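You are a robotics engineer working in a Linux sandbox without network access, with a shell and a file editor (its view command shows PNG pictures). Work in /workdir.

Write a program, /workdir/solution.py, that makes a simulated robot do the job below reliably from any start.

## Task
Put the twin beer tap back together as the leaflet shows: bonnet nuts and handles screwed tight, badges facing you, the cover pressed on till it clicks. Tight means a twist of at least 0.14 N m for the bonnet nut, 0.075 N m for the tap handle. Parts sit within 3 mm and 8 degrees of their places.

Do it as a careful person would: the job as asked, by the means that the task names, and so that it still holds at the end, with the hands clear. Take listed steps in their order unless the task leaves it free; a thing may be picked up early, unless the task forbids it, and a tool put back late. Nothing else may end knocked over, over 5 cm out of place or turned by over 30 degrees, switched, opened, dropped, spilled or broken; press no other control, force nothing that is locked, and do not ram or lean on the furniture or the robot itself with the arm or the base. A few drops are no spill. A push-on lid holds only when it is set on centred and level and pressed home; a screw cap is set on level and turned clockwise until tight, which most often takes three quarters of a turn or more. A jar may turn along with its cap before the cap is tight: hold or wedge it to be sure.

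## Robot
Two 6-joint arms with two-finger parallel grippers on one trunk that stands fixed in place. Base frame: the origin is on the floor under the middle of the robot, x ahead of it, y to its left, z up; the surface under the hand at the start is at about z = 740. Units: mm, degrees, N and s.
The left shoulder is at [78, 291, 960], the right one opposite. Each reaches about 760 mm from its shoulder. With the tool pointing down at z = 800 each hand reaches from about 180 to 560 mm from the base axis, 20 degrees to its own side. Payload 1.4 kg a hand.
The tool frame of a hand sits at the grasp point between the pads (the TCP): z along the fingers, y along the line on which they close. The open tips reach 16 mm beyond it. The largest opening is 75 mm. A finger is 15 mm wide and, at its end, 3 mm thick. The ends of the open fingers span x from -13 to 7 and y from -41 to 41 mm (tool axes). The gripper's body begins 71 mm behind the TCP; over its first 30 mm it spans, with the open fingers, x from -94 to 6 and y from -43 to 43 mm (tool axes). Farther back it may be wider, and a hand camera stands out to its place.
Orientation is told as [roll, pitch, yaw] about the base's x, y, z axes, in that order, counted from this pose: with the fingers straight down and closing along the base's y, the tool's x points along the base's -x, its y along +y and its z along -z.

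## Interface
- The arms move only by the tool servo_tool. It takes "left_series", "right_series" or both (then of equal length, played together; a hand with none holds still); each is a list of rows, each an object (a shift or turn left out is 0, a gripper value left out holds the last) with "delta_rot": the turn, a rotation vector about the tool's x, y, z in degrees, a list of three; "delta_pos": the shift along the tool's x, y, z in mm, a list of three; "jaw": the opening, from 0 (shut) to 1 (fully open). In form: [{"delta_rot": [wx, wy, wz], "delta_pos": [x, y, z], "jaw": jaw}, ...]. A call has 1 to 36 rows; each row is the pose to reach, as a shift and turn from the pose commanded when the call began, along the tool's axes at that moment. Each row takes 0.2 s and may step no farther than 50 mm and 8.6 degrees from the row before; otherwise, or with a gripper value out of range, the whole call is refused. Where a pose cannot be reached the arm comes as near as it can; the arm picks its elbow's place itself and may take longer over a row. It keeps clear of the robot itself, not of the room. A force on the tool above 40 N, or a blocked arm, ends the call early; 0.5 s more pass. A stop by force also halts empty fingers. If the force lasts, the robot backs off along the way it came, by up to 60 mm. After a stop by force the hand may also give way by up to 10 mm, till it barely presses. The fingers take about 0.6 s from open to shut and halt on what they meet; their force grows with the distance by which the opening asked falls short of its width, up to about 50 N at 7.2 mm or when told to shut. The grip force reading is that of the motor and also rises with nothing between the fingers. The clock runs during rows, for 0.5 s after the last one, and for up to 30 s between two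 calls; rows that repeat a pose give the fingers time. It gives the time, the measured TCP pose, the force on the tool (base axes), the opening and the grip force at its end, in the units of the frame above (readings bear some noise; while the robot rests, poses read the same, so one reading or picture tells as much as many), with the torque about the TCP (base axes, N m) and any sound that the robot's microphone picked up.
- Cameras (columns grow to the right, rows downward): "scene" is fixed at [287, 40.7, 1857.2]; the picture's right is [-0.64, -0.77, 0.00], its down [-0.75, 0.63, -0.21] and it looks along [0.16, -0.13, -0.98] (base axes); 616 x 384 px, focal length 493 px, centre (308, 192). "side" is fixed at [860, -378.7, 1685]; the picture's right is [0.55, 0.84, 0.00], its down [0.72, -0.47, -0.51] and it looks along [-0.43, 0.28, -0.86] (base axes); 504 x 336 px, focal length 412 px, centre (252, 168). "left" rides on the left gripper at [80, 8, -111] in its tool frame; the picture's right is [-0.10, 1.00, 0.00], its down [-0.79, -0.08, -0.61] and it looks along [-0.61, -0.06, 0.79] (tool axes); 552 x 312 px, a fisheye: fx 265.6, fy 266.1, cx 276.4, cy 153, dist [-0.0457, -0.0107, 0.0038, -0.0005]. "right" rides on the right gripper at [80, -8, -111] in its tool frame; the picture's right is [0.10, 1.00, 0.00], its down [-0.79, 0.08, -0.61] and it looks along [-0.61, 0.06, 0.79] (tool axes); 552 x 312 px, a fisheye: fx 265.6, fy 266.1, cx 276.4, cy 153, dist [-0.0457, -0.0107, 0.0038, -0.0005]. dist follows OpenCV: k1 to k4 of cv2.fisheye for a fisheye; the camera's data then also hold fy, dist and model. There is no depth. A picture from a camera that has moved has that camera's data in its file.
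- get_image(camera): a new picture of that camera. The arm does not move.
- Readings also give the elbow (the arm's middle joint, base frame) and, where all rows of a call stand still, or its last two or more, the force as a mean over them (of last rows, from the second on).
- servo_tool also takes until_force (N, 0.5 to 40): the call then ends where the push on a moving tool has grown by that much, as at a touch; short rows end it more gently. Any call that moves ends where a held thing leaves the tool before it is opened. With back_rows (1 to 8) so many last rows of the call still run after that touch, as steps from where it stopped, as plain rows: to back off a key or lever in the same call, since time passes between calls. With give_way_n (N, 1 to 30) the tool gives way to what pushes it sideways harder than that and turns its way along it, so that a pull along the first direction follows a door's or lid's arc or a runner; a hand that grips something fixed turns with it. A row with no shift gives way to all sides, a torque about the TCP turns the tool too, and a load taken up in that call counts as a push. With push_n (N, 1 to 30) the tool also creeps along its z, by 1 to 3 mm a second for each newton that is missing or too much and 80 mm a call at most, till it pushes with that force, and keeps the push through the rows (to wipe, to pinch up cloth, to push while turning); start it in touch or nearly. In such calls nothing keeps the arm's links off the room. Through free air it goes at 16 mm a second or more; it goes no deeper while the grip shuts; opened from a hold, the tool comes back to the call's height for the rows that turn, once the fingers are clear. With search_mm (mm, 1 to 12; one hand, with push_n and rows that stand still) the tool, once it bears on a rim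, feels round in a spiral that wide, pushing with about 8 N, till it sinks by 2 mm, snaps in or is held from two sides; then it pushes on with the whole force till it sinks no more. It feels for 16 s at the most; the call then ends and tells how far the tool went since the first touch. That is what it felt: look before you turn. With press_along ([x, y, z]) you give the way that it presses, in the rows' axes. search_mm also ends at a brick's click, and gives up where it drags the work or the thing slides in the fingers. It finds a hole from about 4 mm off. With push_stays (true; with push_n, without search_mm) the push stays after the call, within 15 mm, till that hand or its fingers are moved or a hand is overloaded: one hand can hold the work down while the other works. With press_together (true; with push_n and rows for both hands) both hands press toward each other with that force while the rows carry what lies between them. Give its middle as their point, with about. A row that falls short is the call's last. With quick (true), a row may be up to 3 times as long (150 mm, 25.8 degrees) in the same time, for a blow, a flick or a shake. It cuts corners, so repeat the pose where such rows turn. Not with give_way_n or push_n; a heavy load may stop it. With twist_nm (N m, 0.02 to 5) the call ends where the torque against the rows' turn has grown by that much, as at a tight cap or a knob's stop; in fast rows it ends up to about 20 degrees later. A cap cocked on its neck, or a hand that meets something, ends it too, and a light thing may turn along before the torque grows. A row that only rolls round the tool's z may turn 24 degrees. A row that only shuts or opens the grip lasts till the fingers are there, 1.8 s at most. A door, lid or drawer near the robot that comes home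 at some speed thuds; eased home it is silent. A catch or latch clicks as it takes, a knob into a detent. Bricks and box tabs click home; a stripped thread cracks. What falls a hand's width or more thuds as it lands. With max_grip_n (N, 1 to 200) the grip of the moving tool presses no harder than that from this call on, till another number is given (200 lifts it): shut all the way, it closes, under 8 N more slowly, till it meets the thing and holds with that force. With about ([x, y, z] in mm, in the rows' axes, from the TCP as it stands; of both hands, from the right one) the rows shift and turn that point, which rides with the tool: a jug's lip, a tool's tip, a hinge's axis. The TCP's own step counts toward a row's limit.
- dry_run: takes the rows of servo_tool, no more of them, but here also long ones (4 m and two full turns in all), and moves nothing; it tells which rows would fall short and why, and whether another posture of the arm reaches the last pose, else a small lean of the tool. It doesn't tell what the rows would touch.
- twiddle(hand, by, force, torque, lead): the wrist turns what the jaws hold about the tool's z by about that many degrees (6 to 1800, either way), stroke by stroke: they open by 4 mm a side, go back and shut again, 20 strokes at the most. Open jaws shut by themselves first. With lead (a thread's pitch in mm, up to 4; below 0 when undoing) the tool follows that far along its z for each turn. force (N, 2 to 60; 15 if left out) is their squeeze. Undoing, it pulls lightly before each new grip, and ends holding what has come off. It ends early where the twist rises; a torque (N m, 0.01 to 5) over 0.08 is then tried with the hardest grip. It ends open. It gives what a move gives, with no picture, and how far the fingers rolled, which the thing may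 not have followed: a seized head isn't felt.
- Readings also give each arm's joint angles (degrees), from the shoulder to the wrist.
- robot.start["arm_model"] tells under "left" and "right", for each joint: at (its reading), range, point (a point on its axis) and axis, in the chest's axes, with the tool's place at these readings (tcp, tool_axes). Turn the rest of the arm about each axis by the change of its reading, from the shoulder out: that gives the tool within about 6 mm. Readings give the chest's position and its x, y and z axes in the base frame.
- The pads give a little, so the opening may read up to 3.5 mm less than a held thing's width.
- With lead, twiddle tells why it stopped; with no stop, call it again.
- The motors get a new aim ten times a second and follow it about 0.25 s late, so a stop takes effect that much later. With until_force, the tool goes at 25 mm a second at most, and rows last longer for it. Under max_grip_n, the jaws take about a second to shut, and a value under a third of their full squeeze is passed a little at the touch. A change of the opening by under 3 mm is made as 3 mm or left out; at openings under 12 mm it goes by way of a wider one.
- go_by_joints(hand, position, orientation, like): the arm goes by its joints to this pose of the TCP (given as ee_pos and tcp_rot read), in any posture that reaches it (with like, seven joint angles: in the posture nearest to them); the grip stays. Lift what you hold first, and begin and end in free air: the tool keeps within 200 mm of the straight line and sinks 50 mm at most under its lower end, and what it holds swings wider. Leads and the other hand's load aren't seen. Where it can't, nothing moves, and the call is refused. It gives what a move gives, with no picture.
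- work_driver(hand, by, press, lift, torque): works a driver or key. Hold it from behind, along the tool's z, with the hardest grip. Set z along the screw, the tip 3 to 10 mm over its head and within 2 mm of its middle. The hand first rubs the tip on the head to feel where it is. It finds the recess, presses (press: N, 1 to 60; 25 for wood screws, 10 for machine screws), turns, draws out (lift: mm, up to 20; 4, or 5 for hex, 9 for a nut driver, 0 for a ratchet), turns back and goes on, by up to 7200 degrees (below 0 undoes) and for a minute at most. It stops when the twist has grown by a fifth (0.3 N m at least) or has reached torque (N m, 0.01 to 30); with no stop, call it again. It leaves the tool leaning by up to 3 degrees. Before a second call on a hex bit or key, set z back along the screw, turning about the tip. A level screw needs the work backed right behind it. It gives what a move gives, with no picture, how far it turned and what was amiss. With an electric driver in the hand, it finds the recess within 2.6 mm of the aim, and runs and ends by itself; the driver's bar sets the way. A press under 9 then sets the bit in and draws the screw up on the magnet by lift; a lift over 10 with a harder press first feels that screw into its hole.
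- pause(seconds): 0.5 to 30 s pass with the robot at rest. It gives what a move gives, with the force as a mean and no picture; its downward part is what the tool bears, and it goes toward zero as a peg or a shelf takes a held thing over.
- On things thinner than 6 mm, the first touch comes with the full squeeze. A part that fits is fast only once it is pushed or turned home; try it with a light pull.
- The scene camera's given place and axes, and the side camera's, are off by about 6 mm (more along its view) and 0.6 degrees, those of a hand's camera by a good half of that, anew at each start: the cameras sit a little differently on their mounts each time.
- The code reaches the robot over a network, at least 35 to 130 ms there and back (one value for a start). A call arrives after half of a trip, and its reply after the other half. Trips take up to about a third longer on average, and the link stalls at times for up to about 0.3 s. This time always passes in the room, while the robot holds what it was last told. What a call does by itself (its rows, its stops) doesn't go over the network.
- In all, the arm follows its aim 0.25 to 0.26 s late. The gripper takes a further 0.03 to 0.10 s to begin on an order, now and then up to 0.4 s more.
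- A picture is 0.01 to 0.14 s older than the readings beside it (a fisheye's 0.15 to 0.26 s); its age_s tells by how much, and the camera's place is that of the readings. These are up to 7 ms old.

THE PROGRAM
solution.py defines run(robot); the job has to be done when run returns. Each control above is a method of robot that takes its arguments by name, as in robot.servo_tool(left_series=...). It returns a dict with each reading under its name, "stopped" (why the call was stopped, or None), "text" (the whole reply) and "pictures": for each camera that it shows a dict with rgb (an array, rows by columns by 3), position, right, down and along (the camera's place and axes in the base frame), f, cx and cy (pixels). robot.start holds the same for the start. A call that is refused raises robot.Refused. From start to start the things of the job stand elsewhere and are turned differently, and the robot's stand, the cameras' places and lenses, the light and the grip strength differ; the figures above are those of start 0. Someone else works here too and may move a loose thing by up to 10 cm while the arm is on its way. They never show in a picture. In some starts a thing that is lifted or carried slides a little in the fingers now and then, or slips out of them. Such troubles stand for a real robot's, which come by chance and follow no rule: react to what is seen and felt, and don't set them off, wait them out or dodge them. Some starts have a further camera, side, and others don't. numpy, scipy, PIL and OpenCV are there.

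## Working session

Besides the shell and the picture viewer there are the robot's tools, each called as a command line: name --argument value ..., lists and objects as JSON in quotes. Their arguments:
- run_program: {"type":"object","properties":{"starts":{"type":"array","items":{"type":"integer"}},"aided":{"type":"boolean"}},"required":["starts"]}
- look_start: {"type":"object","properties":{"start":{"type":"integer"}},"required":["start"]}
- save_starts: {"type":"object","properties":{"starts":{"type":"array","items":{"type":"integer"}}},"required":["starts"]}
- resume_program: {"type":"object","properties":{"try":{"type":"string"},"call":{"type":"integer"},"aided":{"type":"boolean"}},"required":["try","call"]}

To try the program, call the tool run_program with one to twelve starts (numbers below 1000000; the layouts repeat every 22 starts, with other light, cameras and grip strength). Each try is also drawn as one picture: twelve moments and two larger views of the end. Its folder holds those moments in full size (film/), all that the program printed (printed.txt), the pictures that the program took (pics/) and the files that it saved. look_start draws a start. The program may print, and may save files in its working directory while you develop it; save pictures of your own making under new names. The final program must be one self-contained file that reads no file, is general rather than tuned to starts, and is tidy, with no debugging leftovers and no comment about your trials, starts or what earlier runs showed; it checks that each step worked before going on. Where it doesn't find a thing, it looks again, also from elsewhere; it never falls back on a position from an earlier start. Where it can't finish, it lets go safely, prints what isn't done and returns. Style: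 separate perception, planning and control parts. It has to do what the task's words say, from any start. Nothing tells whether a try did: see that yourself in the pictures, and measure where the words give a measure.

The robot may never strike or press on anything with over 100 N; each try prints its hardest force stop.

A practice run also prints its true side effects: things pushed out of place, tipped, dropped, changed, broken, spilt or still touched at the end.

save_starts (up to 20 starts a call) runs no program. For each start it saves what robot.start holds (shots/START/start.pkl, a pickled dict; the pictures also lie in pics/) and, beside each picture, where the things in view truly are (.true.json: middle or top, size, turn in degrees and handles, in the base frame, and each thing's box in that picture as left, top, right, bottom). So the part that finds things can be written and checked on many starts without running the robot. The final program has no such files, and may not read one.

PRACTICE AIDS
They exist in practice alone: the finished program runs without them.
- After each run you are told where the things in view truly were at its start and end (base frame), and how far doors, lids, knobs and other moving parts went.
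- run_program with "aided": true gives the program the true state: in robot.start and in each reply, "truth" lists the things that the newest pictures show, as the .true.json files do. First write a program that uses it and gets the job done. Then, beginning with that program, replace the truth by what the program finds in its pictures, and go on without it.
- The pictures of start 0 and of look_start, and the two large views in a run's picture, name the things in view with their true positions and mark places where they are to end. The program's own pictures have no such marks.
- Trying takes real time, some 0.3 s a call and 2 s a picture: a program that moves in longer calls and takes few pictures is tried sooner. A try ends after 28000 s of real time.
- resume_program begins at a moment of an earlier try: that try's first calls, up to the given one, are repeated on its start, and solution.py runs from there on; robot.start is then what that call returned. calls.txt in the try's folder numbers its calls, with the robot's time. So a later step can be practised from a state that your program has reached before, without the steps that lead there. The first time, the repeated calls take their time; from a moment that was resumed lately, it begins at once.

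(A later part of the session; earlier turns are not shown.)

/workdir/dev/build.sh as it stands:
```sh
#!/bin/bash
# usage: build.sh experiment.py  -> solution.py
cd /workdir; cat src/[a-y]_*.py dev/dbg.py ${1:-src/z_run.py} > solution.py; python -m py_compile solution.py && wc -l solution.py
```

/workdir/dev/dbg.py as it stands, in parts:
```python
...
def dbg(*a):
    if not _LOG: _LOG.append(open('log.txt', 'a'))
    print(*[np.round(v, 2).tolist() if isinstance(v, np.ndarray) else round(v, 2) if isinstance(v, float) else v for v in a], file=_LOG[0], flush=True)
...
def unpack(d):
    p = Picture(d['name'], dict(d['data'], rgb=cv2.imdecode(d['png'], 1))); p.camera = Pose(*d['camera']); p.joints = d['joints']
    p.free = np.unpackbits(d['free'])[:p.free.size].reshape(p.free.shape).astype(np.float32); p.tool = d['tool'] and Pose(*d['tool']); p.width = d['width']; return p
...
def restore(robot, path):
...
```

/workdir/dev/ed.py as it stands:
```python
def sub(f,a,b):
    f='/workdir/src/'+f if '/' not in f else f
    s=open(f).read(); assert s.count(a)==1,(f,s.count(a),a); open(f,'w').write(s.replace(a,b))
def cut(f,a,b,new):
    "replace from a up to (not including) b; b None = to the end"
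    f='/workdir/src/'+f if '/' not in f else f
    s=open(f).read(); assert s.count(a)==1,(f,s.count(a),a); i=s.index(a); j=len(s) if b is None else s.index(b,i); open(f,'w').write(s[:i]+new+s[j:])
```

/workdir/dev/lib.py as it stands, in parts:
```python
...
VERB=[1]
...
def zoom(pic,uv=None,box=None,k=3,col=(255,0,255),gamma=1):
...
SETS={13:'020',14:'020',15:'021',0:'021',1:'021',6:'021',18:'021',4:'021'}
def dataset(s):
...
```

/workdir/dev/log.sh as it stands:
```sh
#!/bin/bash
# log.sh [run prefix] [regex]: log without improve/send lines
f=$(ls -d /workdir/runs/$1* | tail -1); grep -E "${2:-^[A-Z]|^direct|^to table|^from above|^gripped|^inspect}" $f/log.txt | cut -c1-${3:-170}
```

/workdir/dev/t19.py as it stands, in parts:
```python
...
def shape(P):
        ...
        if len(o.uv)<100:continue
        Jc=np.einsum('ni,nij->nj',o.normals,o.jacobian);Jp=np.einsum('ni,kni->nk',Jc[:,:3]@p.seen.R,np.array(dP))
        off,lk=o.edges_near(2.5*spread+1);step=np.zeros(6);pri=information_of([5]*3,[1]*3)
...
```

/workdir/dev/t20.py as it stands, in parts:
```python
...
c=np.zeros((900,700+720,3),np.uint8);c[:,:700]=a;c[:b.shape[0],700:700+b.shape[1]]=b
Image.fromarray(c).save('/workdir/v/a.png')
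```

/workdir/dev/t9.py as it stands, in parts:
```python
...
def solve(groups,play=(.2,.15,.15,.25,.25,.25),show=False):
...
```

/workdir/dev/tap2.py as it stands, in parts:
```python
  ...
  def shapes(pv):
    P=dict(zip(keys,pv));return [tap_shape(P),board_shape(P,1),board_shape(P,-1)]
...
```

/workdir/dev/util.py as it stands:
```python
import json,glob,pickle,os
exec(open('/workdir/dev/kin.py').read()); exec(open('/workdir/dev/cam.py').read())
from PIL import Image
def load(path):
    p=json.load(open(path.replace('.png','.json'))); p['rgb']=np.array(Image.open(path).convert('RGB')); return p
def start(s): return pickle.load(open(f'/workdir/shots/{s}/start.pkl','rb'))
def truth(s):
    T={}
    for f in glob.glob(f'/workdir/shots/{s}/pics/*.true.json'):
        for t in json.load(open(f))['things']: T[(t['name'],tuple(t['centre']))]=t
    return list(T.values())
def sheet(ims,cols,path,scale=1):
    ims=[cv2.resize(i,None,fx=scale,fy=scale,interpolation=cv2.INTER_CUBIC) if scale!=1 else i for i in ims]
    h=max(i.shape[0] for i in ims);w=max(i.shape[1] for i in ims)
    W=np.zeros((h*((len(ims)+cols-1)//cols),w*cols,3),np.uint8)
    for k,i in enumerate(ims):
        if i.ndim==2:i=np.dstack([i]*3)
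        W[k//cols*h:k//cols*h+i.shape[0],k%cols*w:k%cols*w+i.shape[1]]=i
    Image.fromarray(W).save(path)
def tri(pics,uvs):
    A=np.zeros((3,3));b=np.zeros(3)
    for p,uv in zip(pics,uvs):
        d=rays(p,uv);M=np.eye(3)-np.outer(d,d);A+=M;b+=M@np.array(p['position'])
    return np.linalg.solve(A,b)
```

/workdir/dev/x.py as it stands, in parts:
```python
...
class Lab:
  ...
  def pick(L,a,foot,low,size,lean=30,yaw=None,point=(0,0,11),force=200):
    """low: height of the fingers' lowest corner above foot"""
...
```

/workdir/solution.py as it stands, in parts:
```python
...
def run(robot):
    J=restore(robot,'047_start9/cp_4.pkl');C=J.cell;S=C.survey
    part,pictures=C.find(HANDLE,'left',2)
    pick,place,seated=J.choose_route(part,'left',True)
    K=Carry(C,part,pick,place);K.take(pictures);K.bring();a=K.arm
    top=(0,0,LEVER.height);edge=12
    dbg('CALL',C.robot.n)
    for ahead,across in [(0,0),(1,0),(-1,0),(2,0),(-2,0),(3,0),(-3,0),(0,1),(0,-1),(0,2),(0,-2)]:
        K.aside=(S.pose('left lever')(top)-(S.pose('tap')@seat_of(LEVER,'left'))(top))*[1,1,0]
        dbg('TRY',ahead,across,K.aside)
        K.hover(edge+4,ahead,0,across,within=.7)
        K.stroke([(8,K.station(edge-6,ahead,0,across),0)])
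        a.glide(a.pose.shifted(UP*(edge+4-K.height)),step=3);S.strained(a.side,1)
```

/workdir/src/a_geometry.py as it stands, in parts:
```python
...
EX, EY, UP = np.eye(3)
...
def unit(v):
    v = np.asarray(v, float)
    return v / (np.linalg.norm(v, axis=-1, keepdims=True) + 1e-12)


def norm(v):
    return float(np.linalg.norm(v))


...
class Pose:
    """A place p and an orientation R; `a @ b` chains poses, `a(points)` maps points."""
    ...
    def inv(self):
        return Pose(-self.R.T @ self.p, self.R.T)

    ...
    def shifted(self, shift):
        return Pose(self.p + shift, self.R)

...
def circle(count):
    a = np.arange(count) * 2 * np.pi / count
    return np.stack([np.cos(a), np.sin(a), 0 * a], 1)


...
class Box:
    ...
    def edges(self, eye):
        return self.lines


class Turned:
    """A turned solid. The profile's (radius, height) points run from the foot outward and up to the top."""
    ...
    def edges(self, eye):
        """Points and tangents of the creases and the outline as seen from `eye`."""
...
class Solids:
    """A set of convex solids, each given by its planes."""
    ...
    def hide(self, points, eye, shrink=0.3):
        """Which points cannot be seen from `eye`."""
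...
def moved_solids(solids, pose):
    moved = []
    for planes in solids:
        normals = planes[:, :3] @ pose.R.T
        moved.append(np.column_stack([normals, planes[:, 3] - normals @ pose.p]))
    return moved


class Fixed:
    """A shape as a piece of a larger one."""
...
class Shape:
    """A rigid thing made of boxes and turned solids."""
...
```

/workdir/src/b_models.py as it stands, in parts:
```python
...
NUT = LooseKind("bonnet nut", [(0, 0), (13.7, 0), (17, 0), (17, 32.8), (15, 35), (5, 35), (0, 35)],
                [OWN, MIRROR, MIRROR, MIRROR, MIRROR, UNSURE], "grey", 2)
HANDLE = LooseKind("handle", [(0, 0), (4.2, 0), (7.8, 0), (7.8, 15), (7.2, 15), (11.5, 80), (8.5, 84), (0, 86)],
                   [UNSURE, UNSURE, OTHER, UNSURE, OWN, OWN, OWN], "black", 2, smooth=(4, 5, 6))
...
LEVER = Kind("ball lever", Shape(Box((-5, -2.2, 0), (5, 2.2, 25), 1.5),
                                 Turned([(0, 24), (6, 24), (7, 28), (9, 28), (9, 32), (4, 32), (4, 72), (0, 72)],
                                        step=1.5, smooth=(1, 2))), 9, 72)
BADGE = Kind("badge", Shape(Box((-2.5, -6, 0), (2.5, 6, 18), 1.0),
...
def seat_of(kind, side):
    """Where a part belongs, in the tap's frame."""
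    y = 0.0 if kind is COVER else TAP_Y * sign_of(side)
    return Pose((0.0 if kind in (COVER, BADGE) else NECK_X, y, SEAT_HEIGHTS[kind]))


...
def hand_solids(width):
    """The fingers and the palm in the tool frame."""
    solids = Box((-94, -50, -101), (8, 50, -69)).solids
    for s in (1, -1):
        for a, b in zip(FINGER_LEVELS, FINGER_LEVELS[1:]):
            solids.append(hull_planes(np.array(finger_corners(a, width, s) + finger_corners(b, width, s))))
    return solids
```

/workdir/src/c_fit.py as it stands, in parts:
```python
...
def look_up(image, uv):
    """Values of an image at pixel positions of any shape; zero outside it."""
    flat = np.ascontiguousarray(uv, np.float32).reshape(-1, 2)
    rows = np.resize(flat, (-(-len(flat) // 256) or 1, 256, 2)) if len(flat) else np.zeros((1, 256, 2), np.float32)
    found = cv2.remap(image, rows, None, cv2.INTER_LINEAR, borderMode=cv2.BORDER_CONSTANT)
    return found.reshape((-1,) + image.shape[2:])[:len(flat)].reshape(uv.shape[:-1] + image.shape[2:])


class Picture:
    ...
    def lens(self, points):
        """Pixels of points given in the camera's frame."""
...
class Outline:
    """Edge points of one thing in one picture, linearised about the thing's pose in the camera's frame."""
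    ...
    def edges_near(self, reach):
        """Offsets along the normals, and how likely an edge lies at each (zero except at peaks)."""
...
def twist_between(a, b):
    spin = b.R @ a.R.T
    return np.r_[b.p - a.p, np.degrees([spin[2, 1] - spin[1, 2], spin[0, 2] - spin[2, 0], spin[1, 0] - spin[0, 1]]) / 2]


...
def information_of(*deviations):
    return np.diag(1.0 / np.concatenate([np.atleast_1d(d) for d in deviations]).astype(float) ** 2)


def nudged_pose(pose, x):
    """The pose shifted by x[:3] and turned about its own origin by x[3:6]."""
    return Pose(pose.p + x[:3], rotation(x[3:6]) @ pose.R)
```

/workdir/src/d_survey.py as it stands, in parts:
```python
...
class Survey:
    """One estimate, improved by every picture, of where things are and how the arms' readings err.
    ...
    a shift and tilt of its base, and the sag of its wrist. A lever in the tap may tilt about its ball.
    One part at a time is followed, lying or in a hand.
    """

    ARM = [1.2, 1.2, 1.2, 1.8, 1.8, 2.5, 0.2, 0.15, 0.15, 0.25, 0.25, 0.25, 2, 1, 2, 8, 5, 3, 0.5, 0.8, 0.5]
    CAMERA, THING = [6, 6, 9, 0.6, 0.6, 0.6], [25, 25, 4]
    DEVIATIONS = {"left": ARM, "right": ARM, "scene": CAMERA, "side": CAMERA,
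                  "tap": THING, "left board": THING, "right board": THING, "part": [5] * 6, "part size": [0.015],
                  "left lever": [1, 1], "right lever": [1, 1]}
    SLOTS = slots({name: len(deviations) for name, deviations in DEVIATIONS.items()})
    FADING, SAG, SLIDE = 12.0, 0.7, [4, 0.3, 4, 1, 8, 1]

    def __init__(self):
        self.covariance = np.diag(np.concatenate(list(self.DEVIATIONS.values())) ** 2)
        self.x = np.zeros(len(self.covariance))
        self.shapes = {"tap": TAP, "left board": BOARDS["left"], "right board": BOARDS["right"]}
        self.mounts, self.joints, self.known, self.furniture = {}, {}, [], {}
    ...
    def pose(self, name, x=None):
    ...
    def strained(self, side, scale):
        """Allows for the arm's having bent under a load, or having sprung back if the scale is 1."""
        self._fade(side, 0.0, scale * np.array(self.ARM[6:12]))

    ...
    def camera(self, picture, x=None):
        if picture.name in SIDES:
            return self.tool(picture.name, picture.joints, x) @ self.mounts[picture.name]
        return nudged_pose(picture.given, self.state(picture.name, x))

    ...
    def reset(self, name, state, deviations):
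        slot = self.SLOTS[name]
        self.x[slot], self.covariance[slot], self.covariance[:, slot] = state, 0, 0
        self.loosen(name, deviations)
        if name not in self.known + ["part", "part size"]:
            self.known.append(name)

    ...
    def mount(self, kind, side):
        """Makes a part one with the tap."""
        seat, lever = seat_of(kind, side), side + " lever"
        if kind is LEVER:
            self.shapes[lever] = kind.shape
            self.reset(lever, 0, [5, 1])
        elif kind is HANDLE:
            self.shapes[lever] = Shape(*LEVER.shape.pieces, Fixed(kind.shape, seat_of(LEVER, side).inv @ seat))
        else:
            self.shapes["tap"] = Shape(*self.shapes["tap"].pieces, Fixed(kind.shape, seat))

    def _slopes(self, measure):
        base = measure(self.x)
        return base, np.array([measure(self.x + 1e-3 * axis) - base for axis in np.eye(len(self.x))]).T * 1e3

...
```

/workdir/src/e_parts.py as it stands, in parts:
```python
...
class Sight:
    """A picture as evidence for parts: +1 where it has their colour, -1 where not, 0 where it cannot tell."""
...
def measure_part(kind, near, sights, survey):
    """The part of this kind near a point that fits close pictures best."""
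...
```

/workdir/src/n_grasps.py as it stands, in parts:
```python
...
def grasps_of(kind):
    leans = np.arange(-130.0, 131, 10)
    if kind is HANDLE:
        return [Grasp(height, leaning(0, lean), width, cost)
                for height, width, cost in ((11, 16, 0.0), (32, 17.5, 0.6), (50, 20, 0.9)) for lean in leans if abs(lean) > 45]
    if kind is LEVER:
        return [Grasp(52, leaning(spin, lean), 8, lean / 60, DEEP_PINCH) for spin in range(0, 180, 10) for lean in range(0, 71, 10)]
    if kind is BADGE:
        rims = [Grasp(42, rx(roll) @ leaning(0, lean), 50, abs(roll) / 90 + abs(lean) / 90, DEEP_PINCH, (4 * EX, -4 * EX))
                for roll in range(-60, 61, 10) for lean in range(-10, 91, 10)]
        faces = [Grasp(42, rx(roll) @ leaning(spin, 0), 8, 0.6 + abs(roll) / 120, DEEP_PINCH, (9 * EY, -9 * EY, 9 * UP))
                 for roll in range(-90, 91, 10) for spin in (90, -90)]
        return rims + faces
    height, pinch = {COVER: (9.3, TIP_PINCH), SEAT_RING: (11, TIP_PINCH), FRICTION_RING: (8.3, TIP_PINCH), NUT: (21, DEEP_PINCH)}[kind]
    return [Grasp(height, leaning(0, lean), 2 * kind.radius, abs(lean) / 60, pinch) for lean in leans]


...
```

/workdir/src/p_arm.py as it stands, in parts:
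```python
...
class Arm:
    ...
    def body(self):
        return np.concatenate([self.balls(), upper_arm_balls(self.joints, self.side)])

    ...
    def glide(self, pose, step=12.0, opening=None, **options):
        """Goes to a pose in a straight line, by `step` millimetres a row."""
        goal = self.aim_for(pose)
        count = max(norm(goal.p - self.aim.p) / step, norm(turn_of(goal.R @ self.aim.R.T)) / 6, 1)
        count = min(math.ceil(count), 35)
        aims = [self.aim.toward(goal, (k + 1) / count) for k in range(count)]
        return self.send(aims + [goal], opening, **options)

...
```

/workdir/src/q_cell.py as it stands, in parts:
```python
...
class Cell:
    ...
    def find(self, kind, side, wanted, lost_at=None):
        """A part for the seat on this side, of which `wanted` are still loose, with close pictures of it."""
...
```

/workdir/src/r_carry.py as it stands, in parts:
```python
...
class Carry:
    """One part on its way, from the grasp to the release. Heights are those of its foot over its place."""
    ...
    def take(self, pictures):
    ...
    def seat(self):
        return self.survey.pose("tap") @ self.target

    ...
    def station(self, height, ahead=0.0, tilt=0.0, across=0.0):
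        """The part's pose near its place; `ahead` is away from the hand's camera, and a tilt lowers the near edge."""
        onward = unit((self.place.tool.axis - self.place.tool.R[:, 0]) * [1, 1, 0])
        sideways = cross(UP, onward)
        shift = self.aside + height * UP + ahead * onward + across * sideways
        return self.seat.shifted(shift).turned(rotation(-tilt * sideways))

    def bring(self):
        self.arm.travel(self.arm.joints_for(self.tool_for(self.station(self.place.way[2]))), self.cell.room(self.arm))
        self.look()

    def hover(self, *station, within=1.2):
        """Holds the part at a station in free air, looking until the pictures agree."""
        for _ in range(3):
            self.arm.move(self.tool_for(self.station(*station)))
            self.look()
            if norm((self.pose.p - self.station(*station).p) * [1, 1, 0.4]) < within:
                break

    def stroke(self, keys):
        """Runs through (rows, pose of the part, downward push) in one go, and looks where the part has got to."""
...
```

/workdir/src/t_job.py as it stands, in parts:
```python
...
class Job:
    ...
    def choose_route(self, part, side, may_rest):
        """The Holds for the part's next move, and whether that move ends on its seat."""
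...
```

```bash
cd /workdir && dev/log.sh 048 '^[A-Z]|^direct|^grip|^slide' 200 | sed 's/handle H //' | head -120
```

```text
direct 1.52 ('left', 38.936169462503905, 70.0000000000417)
T 1 handle - fit 0.76 off [-145.0, 265.4, -119.6] tilt 95 F [-1, 0, 1] true -144.0 t95 e-t [1, 3, 1] ('lev', [-2, 2], 0)
T 2 handle - fit 0.70 off [-145.1, 265.7, -119.1] tilt 95 F [-2, 0, 2] true -144.0 t95 e-t [1, 3, 1] ('lev', [-2, 2], 0)
gripped 16.4 16
slide? 113.23 170.94 111.59 157.51 [0.18, -0.19, -4.29, 1.03, -6.55, -0.75]
T 3 fit 0.66 off [-143.5, 266.9, -74.9] tilt 96 F [0, 1, -2] true -101.0 t95 e-t [1, 3, 1] ('lev', [-2, 2], 0)
slide? 103.87 173.41 104.3 173.86 [3.66, 0.21, -6.11, 1.06, -2.37, -0.52]
T 4 fit 0.60 off [-3.6, 5.8, 24.7] tilt 1 F [0, 0, 2] true 24.0 t1 e-t [1, 3, 1] ('lev', [-2, 2], 0)
CALL 460
TRY 0 0 [-1.53, -1.47, -0.0]
slide? 103.56 173.44 99.82 149.61 [1.86, 0.36, -4.13, -0.85, -8.18, 0.13]
T 5 fit 0.60 off [-3.8, -3.2, 12.8] tilt 1 F [0, 0, -2] true 12.0 t1 e-t [0, 3, 1] ('lev', [-2, 2], 0)
slide? 103.38 173.43 109.74 170.66 [2.63, 0.37, -4.6, -1.07, -2.9, 0.5]
T 6 fit 0.60 off [-3.1, -0.8, 13.1] tilt 1 F [3, -2, -1] true 12.0 t1 e-t [0, 3, 1] ('lev', [-2, 2], 0)
slide? 101.89 173.44 109.78 172.12 [3.23, 0.51, -5.45, -0.99, -2.31, 0.62]
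T 7 fit 0.59 off [-1.7, -1.5, 14.9] tilt 0 F [-1, 0, -1] true 14.0 t1 e-t [0, 3, 1] ('lev', [-2, 2], 0)
slide? 98.73 165.54 100.72 161.96 [2.91, 0.41, -5.14, -0.92, -3.46, 0.47]
T 8 fit 0.60 off [-0.1, -2.5, 12.8] tilt 1 F [0, 0, 2] true 12.0 t2 e-t [0, 3, 1] ('lev', [-2, 2], 2)
TRY 1 0 [-1.65, -1.59, -0.0]
slide? 103.58 173.49 111.49 172.46 [3.39, 0.49, -5.61, -0.8, -1.85, 0.68]
T 9 fit 0.60 off [-0.3, -1.9, 16.7] tilt 0 F [0, 0, -3] true 16.0 t2 e-t [0, 3, 1] ('lev', [-2, 2], 0)
slide? 94.22 163.47 98.1 154.59 [2.73, 0.47, -5.01, -1.13, -4.17, 0.41]
T 10 fit 0.58 off [1.4, -3.0, 12.9] tilt 1 F [-2, 1, 2] true 12.0 t3 e-t [0, 3, 1] ('lev', [-2, 2], 3)
TRY -1 0 [-1.69, -1.64, -0.0]
slide? 103.84 172.46 108.34 172.33 [3.45, 0.51, -5.72, -0.86, -2.16, 0.63]
T 11 fit 0.60 off [-2.3, -0.8, 16.6] tilt 0 F [1, 0, -2] true 16.0 t2 e-t [0, 3, 1] ('lev', [-2, 2], 0)
slide? 97.46 166.46 101.08 164.07 [3.22, 0.43, -5.57, -0.91, -2.86, 0.51]
T 12 fit 0.59 off [-1.0, -1.7, 12.7] tilt 1 F [-3, 2, 2] true 12.0 t2 e-t [0, 4, 1] ('lev', [-2, 2], 2)
TRY 2 0 [-1.72, -1.66, -0.0]
slide? 108.13 174.47 109.93 172.08 [3.51, 0.5, -5.88, -0.95, -2.75, 0.52]
T 13 fit 0.62 off [0.3, -1.9, 16.6] tilt 0 F [4, -1, -3] true 16.0 t2 e-t [0, 4, 0] ('lev', [-2, 2], 0)
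slide? 103.17 173.47 102.29 158.52 [1.59, 0.34, -3.68, -0.85, -7.14, 0.28]
T 14 fit 0.59 off [0.4, -1.9, 17.1] tilt 0 F [0, 0, -2] true 16.0 t2 e-t [0, 4, 0] ('lev', [-2, 2], 0)
slide? 106.3 174.49 112.71 176.08 [1.95, -0.0, -3.44, -0.06, 3.77, -0.09]
T 15 fit 0.61 off [0.3, -2.4, 17.2] tilt 0 F [0, 0, 0] true 16.0 t2 e-t [0, 4, 0] ('lev', [-2, 2], 0)
slide? 93.0 159.05 94.66 157.85 [2.52, 0.39, -4.5, -0.96, -2.07, 0.69]
T 16 fit 0.58 off [1.5, -4.9, 13.0] tilt 1 F [0, 0, 3] true 12.0 t3 e-t [0, 4, 1] ('lev', [-2, 2], 2)
TRY -2 0 [-1.77, -1.72, -0.0]
slide? 103.79 174.51 108.63 172.29 [3.42, 0.44, -5.79, -0.87, -2.19, 0.62]
T 17 fit 0.59 off [-2.4, -2.2, 16.3] tilt 0 F [1, -2, -3] true 15.0 t2 e-t [0, 4, 0] ('lev', [-2, 2], 0)
slide? 106.3 172.46 109.5 170.96 [3.27, 0.44, -5.58, -0.98, -2.66, 0.53]
T 18 fit 0.62 off [-3.3, -0.9, 15.1] tilt 0 F [-1, 0, -3] true 14.0 t1 e-t [1, 3, 1] ('lev', [-2, 2], 0)
slide? 92.51 165.04 95.23 151.47 [2.49, 0.38, -4.63, -1.18, -3.72, 0.4]
T 19 fit 0.56 off [-1.3, -1.0, 12.6] tilt 1 F [-3, 0, 2] true 12.0 t2 e-t [0, 3, 1] ('lev', [-2, 2], 2)
TRY 3 0 [-1.78, -1.73, -0.0]
slide? 105.06 174.49 108.47 170.97 [3.43, 0.46, -5.81, -1.02, -2.65, 0.49]
T 20 fit 0.60 off [0.7, -1.6, 16.1] tilt 0 F [0, 0, -3] true 15.0 t2 e-t [0, 3, 1] ('lev', [-2, 2], 0)
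slide? 106.1 174.47 107.54 171.15 [3.42, 0.47, -5.8, -0.9, -2.4, 0.55]
T 21 fit 0.61 off [0.2, -2.5, 16.2] tilt 0 F [-1, 1, -2] true 15.0 t2 e-t [0, 4, 0] ('lev', [-2, 2], 0)
slide? 105.5 173.46 109.22 172.2 [3.39, 0.43, -5.77, -0.88, -2.33, 0.56]
T 22 fit 0.61 off [1.1, -3.5, 17.6] tilt 0 F [-2, 1, 0] true 17.0 t2 e-t [1, 4, 1] ('lev', [-2, 2], 0)
slide? 91.93 160.08 91.22 162.74 [0.24, 0.09, -1.48, 3.45, 11.36, 2.6]
T 23 fit 0.57 off [3.4, -5.3, 12.9] tilt 1 F [0, 1, 3] true 12.0 t3 e-t [0, 3, 1] ('lev', [-2, 2], 2)
TRY -3 0 [-1.8, -1.76, -0.0]
slide? 106.83 173.45 110.26 172.07 [3.3, 0.45, -5.65, -0.96, -2.51, 0.54]
T 24 fit 0.62 off [-5.0, 0.1, 15.7] tilt 0 F [1, 0, 1] true 15.0 t1 e-t [0, 4, 1] ('lev', [-2, 2], 0)
slide? 95.47 164.57 98.62 161.85 [2.72, 0.41, -4.91, -1.01, -3.04, 0.51]
T 25 fit 0.58 off [-1.6, -1.5, 12.7] tilt 1 F [-1, 1, 3] true 12.0 t2 e-t [0, 4, 1] ('lev', [-2, 2], 2)
TRY 0 1 [-1.82, -1.78, -0.0]
slide? 104.3 173.4 106.12 155.35 [1.61, 0.35, -3.82, -0.75, -8.05, 0.25]
T 26 fit 0.60 off [-0.4, -0.9, 14.6] tilt 0 F [0, -2, -4] true 14.0 t2 e-t [0, 3, 1] ('lev', [-2, 2], 0)
slide? 104.89 173.43 110.19 172.22 [3.37, 0.49, -5.75, -0.89, -2.56, 0.56]
T 27 fit 0.60 off [-1.1, -0.6, 15.5] tilt 0 F [1, -1, 0] true 15.0 t1 e-t [1, 3, 1] ('lev', [-2, 2], 0)
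slide? 92.61 161.02 101.4 160.17 [2.36, 0.38, -4.4, -1.01, -2.91, 0.54]
T 28 fit 0.58 off [1.5, -2.0, 12.8] tilt 1 F [-1, 0, 4] true 12.0 t3 e-t [0, 3, 1] ('lev', [-2, 2], 2)
TRY 0 -1 [-1.84, -1.8, -0.0]
slide? 103.99 173.4 103.91 158.4 [1.89, 0.35, -4.15, -0.78, -7.15, 0.27]
T 29 fit 0.60 off [-1.3, -0.9, 14.6] tilt 0 F [0, -1, -3] true 14.0 t1 e-t [1, 3, 1] ('lev', [-2, 2], 0)
slide? 104.89 172.45 108.07 174.12 [2.75, 0.14, -4.66, 0.06, 0.56, -0.54]
T 30 fit 0.61 off [-2.3, -3.0, 15.0] tilt 0 F [0, 0, -4] true 14.0 t2 e-t [0, 4, 1] ('lev', [-2, 2], 0)
slide? 97.19 163.89 100.94 162.89 [3.14, 0.47, -5.45, -0.96, -2.71, 0.53]
T 31 fit 0.59 off [-1.0, -4.2, 12.8] tilt 1 F [0, 0, 2] true 12.0 t2 e-t [0, 4, 1] ('lev', [-2, 2], 2)
TRY 0 2 [-1.86, -1.82, -0.0]
slide? 107.31 174.48 111.2 172.6 [3.1, 0.44, -5.21, -0.7, -1.09, 0.79]
T 32 fit 0.62 off [-0.5, -0.5, 17.7] tilt 0 F [-1, 1, 0] true 17.0 t2 e-t [0, 4, 1] ('lev', [-2, 2], 0)
slide? 103.54 173.48 108.4 171.24 [3.51, 0.47, -5.95, -0.82, -2.23, 0.58]
T 33 fit 0.60 off [-0.5, -0.4, 17.7] tilt 0 F [-1, 0, 0] true 17.0 t2 e-t [0, 4, 1] ('lev', [-3, 2], 0)
slide? 104.11 173.48 109.0 172.3 [3.57, 0.52, -6.04, -0.89, -2.32, 0.58]
T 34 fit 0.60 off [-0.8, -0.3, 17.2] tilt 0 F [0, 0, 2] true 16.0 t2 e-t [0, 3, 0] ('lev', [-3, 2], 0)
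slide? 94.84 164.97 95.01 143.65 [1.58, 0.27, -3.75, -0.93, -6.7, 0.21]
T 35 fit 0.57 off [-2.3, 1.8, 4.9] tilt 1 F [-2, 2, 6] true 4.0 t1 e-t [1, 4, 1] ('lev', [-3, 2], 1)
TRY 0 -2 [-1.88, -1.84, -0.0]
slide? 107.96 172.4 111.43 172.0 [3.39, 0.48, -5.65, -0.93, -3.0, 0.49]
T 36 fit 0.63 off [-2.5, -0.8, 15.6] tilt 0 F [-2, 2, 2] true 15.0 t2 e-t [0, 3, 1] ('lev', [-3, 2], 0)
slide? 107.58 173.38 109.77 170.77 [2.99, 0.41, -5.14, -1.09, -2.82, 0.5]
T 37 fit 0.62 off [-3.8, -3.3, 15.1] tilt 0 F [-2, 1, 1] true 14.0 t2 e-t [0, 3, 1] ('lev', [-3, 2], 0)
slide? 105.19 173.4 110.37 170.95 [3.2, 0.39, -5.33, -0.92, -2.73, 0.52]
T 38 fit 0.61 off [-3.1, -4.1, 15.9] tilt 0 F [-3, 1, 1] true 15.0 t2 e-t [1, 4, 1] ('lev', [-3, 2], 0)
slide? 100.25 163.96 106.11 149.64 [1.59, 0.41, -3.69, -0.98, -8.42, 0.16]
T 39 fit 0.61 off [-0.6, -5.4, 12.9] tilt 1 F [0, 0, 3] true 12.0 t3 e-t [0, 3, 1] ('lev', [-3, 2], 1)
```

```bash
cd /workdir/dev && cat >> lib.py <<'E'
def snaps(run):
    out=[]
    with open(sorted(glob.glob('/workdir/runs/%s*/snaps.pkl'%run))[-1],'rb') as f:
        while True:
            try: out.append(pickle.load(f))
            except EOFError: return out
E
cat > t21.py <<'E'
from lib import *
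D=snaps('048');ims=[]
for no in (2,3,33,35):
    d=D[no-1];p=unpack(d['pic']);seen=Pose(*d['seen']);uv=p.lens(seen((0,0,5)))
    box=(uv[0]-32,uv[1]-48,uv[0]+32,uv[1]+48)
    ims.append(zoom(p,None,box,k=5,gamma=.7)[::-1,::-1].copy())
for no in (2,3,33,35):
    d=D[no-1];p=unpack(d['pic']);seen=Pose(*d['seen']);uv=p.lens(seen((0,0,5)))
    box=(uv[0]-32,uv[1]-48,uv[0]+32,uv[1]+48)
    ims.append(zoom(p,p.lens(seen(HANDLE.shape.edges(seen,np.zeros(3))[0])),box,k=5,gamma=.7)[::-1,::-1].copy())
    print(no,d['size'],seen.p,norm(seen.p))
sheet(ims,4,'/workdir/v/a.png')
E
python t21.py
```

```text
2 0.002177179831364795 [-10.26 -27.   157.77] 160.39284966992227
3 0.003603997956329082 [ -1.63 -22.06 142.22] 143.92567033802464
33 0.0037826746637728476 [ -1.63 -22.06 142.31] 144.0171838060874
35 0.003786740830061104 [ -1.63 -22.06 142.31] 144.0184685033692
```

View /workdir/v/a.png

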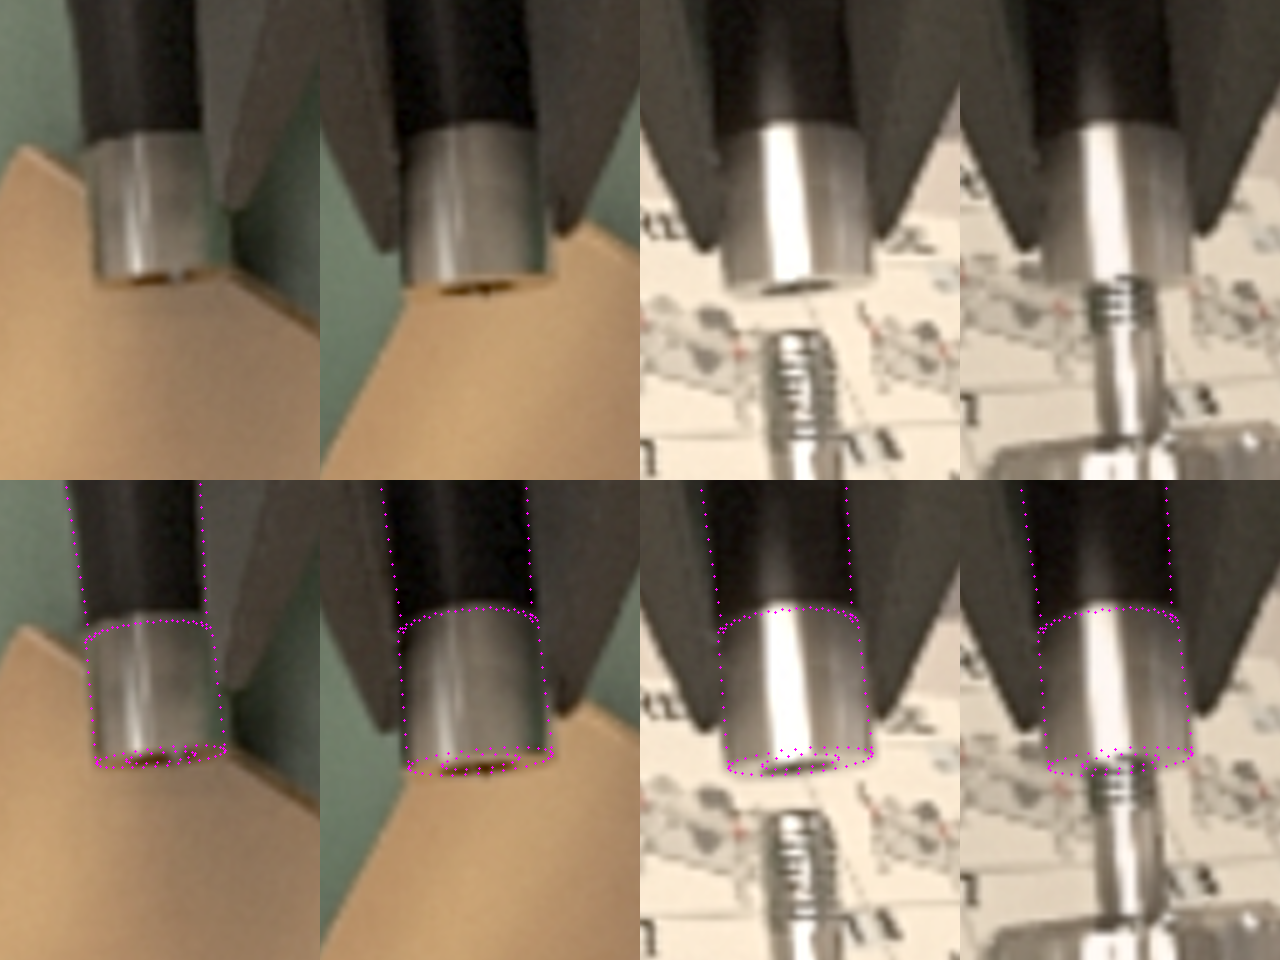

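```bash
cd /workdir/dev && cat > bundle.py <<'E'
from lib import *
def bundle(shape,P,samples,rounds=(1.6,1.3,1.0,.8,.8,.7,.7),prior=1.0):
    "samples: (picture, seen, sigma depth, sigma rot, blockers in the part's frame or None)"
    names=list(P);seen=[s[1] for s in samples]
    def raw(sh,eye): return [np.concatenate(x) for x in zip(*(q.edges(eye) for q in sh.pieces))]
    mk=lambda P:shape(type('g',(),P))
    for spread in rounds:
        base=mk(P);nud=[mk({**P,n:P[n]+1e-4}) for n in names]
        H=np.eye(len(names))/prior**2;b=np.zeros(len(names));keepers=[];sup=[]
        for i,(p,s0,sd,sr,bl) in enumerate(samples):
            eye=seen[i].inv.p;pts,tan=raw(base,eye);vis=~base.body.hide(pts,eye)&(look_up(p.inside,p.lens(seen[i](pts)))>.9)
            if bl is not None: vis&=~bl.hide(pts,eye,1.0)
            dP=[]
            for sh in nud:
                q=raw(sh,eye)[0];dP.append((q-pts)[vis]/1e-4 if q.shape==pts.shape else np.zeros((vis.sum(),3)))
            o=Outline(p,pts[vis],tan[vis],seen[i],masked=False)
            if len(o.uv)<30:continue
            Jc=np.einsum('ni,nij->nj',o.normals,o.jacobian);Jp=np.einsum('ni,kni->nk',Jc[:,:3]@seen[i].R,np.array(dP))
            ray=unit(s0(base.middle));pri=information_of([2]*3,[sr]*3);pri[:3,:3]+=np.outer(ray,ray)/sd**2;back=twist_between(seen[i],s0)
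            off,lk=o.edges_near(2.5*spread+1);step=np.zeros(6)
            for _ in range(6):
                sh_=lk*np.exp(-.5*((off-(Jc@step)[:,None])/spread)**2);tot=sh_.sum(1);found=tot/(tot+.15);w=found*o.weight/spread**2/3
                A=pri+Jc.T@(Jc*w[:,None]);tg=(sh_*off).sum(1)/(tot+1e-9);step=np.linalg.solve(A,Jc.T@(w*tg)+pri@back)
            Bm=Jc.T@(Jp*w[:,None]);H+=Jp.T@(Jp*w[:,None])-Bm.T@np.linalg.solve(A,Bm);b+=Jp.T@(w*(tg-Jc@step));keepers.append((i,step,np.linalg.solve(A,Bm)));sup.append((found@o.weight)/o.weight.sum())
        dp=1.4*np.linalg.solve(H,b)
        for i,step,G in keepers:seen[i]=nudged_pose(seen[i],step-G@dp)
        for n,d in zip(names,dp):P[n]+=d
        if spread==rounds[0] or 1: last=(spread,len(sup),round(float(np.mean(sup)),3),{n:round(float(P[n]),1) for n in names})
        if spread==rounds[0]: print(*last)
    print(*last);print(dict(zip(names,np.sqrt(np.diag(np.linalg.inv(H))).round(2).tolist())))
    return mk(P),seen
def from_snaps(runs,kind,pick=lambda d:True,sd=.5,sr=1):
    out=[]
    for r in runs:
        for d in snaps(r):
            if d['kind']==kind.name and pick(d):
                p=unpack(d['pic']);seen=Pose(*d['seen']);tool=seen.inv@p.camera.inv@p.tool
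                out.append((p,seen,sd,sr,Solids(moved_solids(hand_solids(p.width),tool))))
    return out
def show(shape,samples,seen,idx,at=(0,0,5),w=32,h=48,k=5,cols=4):
    ims=[]
    for i in idx:
        p=samples[i][0];uv=p.lens(seen[i](at));box=(uv[0]-w,uv[1]-h,uv[0]+w,uv[1]+h)
        ims.append(zoom(p,p.lens(seen[i](shape.edges(seen[i],np.zeros(3))[0])),box,k=k,gamma=.7)[::-1,::-1].copy())
    sheet(ims,cols,'/workdir/v/a.png')
E
cat > t22.py <<'E'
from bundle import *
VERB[0]=0
sm=from_snaps(['048'],HANDLE,lambda d:d['no'] in (1,2,3,4,9,33))
for s in SETS:
    D,S=dataset(s)
    for t,pics,_ in D['parts']:
        if t['name']!='tap handle' or not pics: continue
        pics=[unpack(d) for d in pics];part=measure_part(HANDLE,t['c'],[Sight(p,S,[]) for p in pics],S)
        if part.match>.68 and abs(t['tilt']-87)<1.5: sm+=[(p,p.camera.inv@part.pose,1,1,None) for p in pics]
def shape(g): return Shape(Turned([(0,0),(g.hole,0),(g.r0,0),(g.r1,g.fh),(g.b0,g.fh),(g.b1,g.bz),(g.t,g.tz),(0,86)],step=1.5,smooth=(4,5,6)))
sh,seen=bundle(shape,dict(hole=4.2,r0=7.8,r1=7.8,fh=16.5,b0=7.4,b1=11.5,bz=80,t=8.5,tz=84),sm)
show(sh,sm,seen,[0,2,5,6,8,9],(0,0,30),50,70,4,3)
E
python t22.py
```

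```text
Traceback (most recent call last):
  File "/workdir/dev/t22.py", line 8, in <module>
    pics=[unpack(d) for d in pics];part=measure_part(HANDLE,t['c'],[Sight(p,S,[]) for p in pics],S)
          ~~~~~~^^^
  File "<string>", line 18, in unpack
TypeError: string indices must be integers, not 'str'
```

View /workdir/v/a.png

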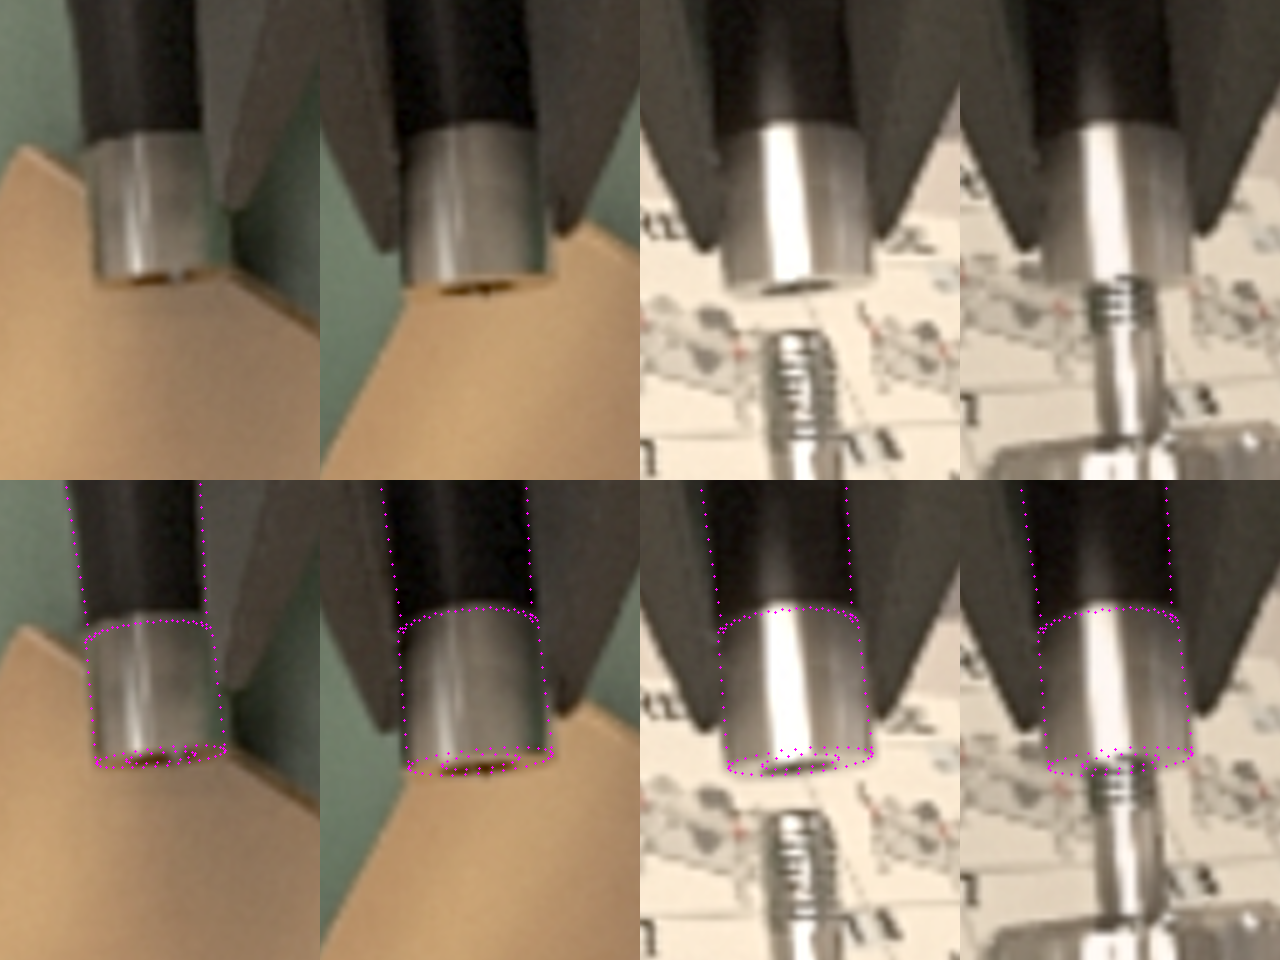

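```bash
cd /workdir/dev && sed -i "s/for t,pics,_ in D\['parts'\]/for t,_,pics in D['parts']/" t22.py && python t22.py
```

```text
1.6 28 0.818 {'hole': 4.2, 'r0': 7.7, 'r1': 7.8, 'fh': 16.4, 'b0': 7.5, 'b1': 11.3, 'bz': 80.8, 't': 8.0, 'tz': 84.2}
0.7 28 0.741 {'hole': 4.3, 'r0': 8.2, 'r1': 8.1, 'fh': 16.5, 'b0': 7.6, 'b1': 11.2, 'bz': 81.2, 't': 6.8, 'tz': 85.0}
{'hole': 0.14, 'r0': 0.07, 'r1': 0.07, 'fh': 0.07, 'b0': 0.05, 'b1': 0.05, 'bz': 0.19, 't': 0.45, 'tz': 0.31}
```

View /workdir/v/a.png

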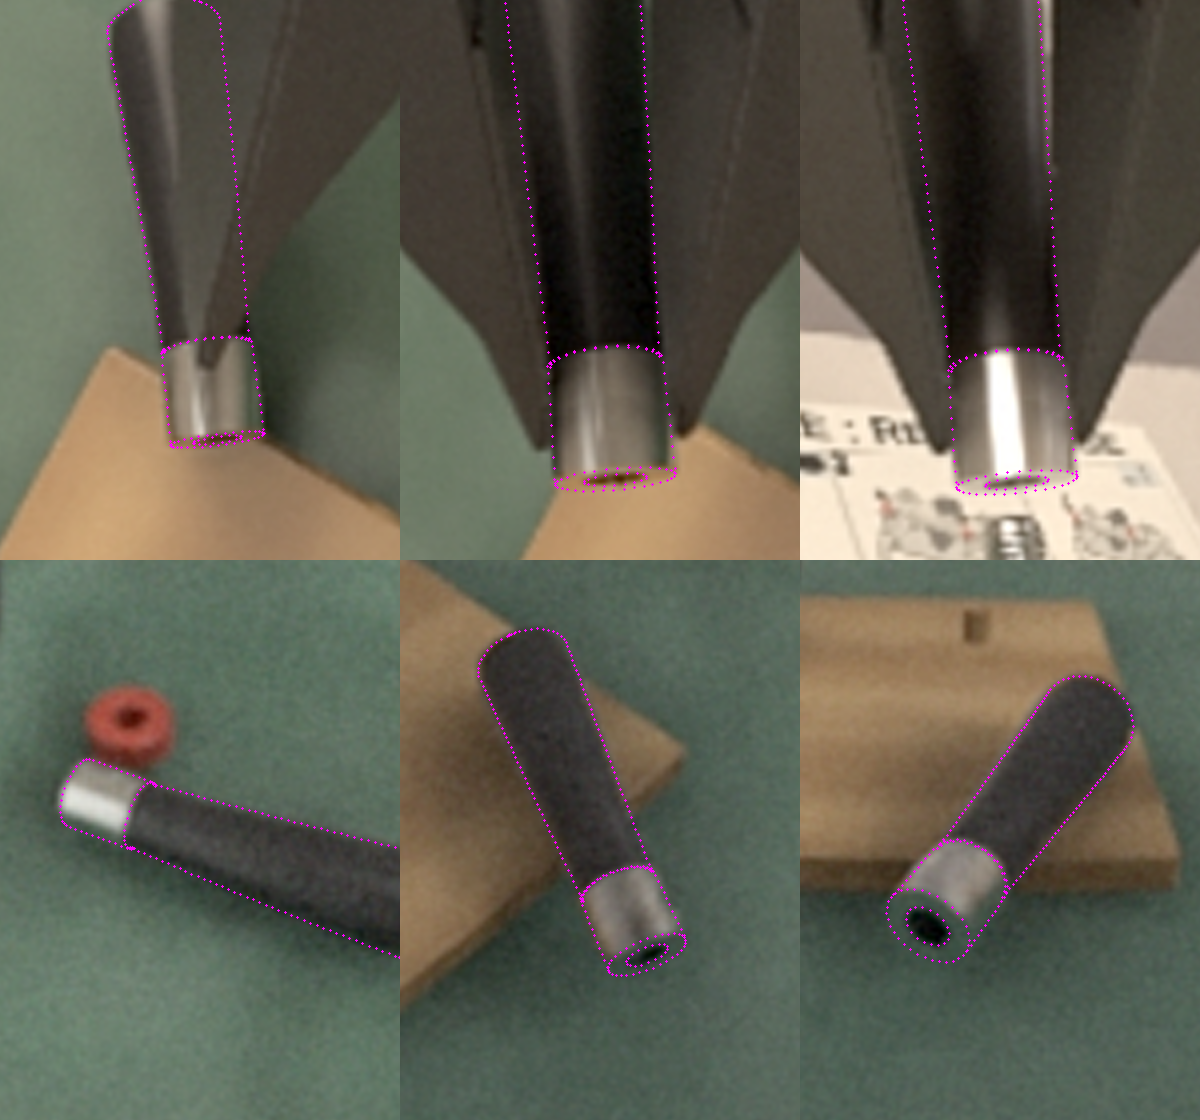

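```bash
cd /workdir/dev
python - <<'E'
from ed import *
sub('b_models.py','[(0, 0), (4.2, 0), (7.8, 0), (7.8, 15), (7.2, 15), (11.5, 80), (8.5, 84), (0, 86)]','[(0, 0), (4.3, 0), (8.15, 0), (8.15, 16.5), (7.6, 16.5), (11.25, 81), (7, 85), (0, 86)]')
sub('b_models.py','''Turned([(0, 24), (6, 24), (7, 28), (9, 28), (9, 32), (4, 32), (4, 72), (0, 72)],
                                        step=1.5, smooth=(1, 2))), 9, 72)''','''Turned([(0, 24), (6, 24), (7, 28), (9, 28), (9, 32), (3.5, 32), (3.5, 60), (3.9, 60), (3.9, 71), (3, 72),
                                         (0, 72)], step=1.5, smooth=(1, 2, 6, 7, 8))), 9, 72)''')
sub('n_grasps.py','((11, 16, 0.0), (32, 17.5, 0.6), (50, 20, 0.9))','((11, 17, 0.0), (32, 18, 0.6), (50, 20.5, 0.9))')
sub('d_survey.py','''        else:
            self.shapes["tap"] = Shape(*self.shapes["tap"].pieces, Fixed(kind.shape, seat))
''','''        else:
            self.shapes["tap"] = Shape(*self.shapes["tap"].pieces, Fixed(kind.shape, seat))
        if kind in (NUT, HANDLE):
            self.reset(lever, 0, [0.6, 0.6])
''')
E
cat > x3.py <<'E'
def run(robot):
    J=restore(robot,'047_start9/cp_4.pkl');C=J.cell;S=C.survey;S.reset('left lever',0,[.6,.6]);S.reset('right lever',0,[.6,.6])
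    part,pictures=C.find(HANDLE,'left',2)
    pick,place,seated=J.choose_route(part,'left',True)
    K=Carry(C,part,pick,place);K.take(pictures);K.bring();a=K.arm
    top=(0,0,LEVER.height);edge=12
    for ahead,across in [(0,0),(1.5,0),(-1.5,0),(0,1.2),(0,-1.2),(3,0),(-3,0),(0,0)]:
      for mode in 'ABCD':
        K.aside=(S.pose('left lever')(top)-(S.pose('tap')@seat_of(LEVER,'left'))(top))*[1,1,0]
        K.hover(edge+3,ahead,0,across,within=1.0);off=S.pose('tap').R.T@(K.pose.p-K.seat.p-K.aside)
        if mode=='A': keys=[(8,K.station(edge-5,ahead,0,across),0)]
        if mode=='B': keys=[(1,K.station(edge+3-8*min(1,k/16),ahead+c[0],0,across+c[1]),0) for k in range(1,25) for c in [circle(6)[k%6]*2*min(1,(24-k)/6)]]
        if mode=='C': keys=[(1,K.station(max(edge+3-k,edge-2-k/18),ahead+c[0],0,across+c[1]),0) for k in range(1,37) for c in [circle(8)[k%8]*6*min(k/26,(36-k)/8)]]
        if mode=='D': keys=[(1,K.station(max(edge+3-k,edge-2-k/18),ahead+6*math.sin(k*2*math.pi/30)*(k<30),0,across+2.5*(-1)**(k//2)*(k<33)),0) for k in range(1,37)]
        K.stroke(keys)
        dbg('RESULT',ahead,across,mode,off.round(1),'IN' if K.height<edge-2.3 else '--',round(K.height,1),K.aside.round(1))
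        a.glide(a.pose.shifted(UP*(edge+8-K.height)),step=3);S.strained(a.side,1)
E
./build.sh dev/x3.py
```

```text
2465 solution.py
```

resume_program --try "047_start9" --call 439 --aided true

```text
start 9: the program crashed; ended at 939 s after 102 calls; force stops 2, the hardest at 45 N; side effects: tap handle0 is still touched; picture: runs/049_start9/film.png
truly, at the start (base frame, mm): seat ring middle [361.0, 114.0, 756.0], turned -138.0 degrees; ball lever middle [456.0, 220.0, 788.0], turned -85.0 degrees; friction ring middle [472.0, 282.0, 754.0], turned 9.0 degrees; beer badge middle [462.0, 146.0, 783.0], turned -85.0 degrees; seat ring middle [391.0, -152.0, 746.0], turned 114.0 degrees; ball lever middle [537.0, -275.0, 788.0], turned -90.0 degrees; friction ring middle [653.0, -230.0, 744.0], turned 69.0 degrees; water badge middle [537.0, -200.0, 783.0], turned -90.0 degrees; bonnet nut middle [544.0, 221.0, 757.0], turned 155.0 degrees; tap handle middle [332.0, 355.0, 755.0], turned 43.0 degrees; bonnet nut middle [653.0, -327.0, 757.0], turned 28.0 degrees; tap handle middle [369.0, -221.0, 751.0], turned -159.0 degrees; manifold cover middle [385.0, 41.0, 747.0], turned -131.0 degrees; parts board middle [416.0, 217.0, 759.0], turned -85.0 degrees; parts board middle [497.0, -275.0, 759.0], turned -90.0 degrees
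truly, at the end (base frame, mm): ball lever middle [506.0, 60.0, 856.0], turned -90.0 degrees; beer badge middle [462.0, 146.0, 783.0], turned -85.0 degrees; ball lever middle [507.0, -80.0, 855.0], turned -91.0 degrees; water badge middle [537.0, -200.0, 783.0], turned -90.0 degrees; bonnet nut middle [507.0, 60.0, 849.0], turned 128.0 degrees; tap handle middle [504.0, 61.0, 927.0], turned -121.0 degrees; bonnet nut middle [507.0, -80.0, 849.0], turned 47.0 degrees; tap handle middle [369.0, -221.0, 751.0], turned -159.0 degrees; manifold cover middle [582.0, -10.0, 843.0], turned -151.0 degrees; parts board middle [416.0, 217.0, 759.0], turned -85.0 degrees; leaflet middle [800.0, -53.0, 873.0], turned -88.0 degrees; parts board middle [497.0, -275.0, 759.0], turned -90.0 degrees
Traceback (most recent call last):
  File "solution.py", line 2458, in run
    K.hover(edge+3,ahead,0,across,within=1.0);off=S.pose('tap').R.T@(K.pose.p-K.seat.p-K.aside)
    ~~~~~~~^^^^^^^^^^^^^^^^^^^^^^^^^^^^^^^^^^
  File "solution.py", line 2046, in hover
    self.arm.move(self.tool_for(self.station(*station)))
    ~~~~~~~~~~~~~^^^^^^^^^^^^^^^^^^^^^^^^^^^^^^^^^^^^^^^
  File "solution.py", line 1717, in move
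    raise Trouble("the %s hand met something" % self.side)
<run_path>.Trouble: the left hand met something
```

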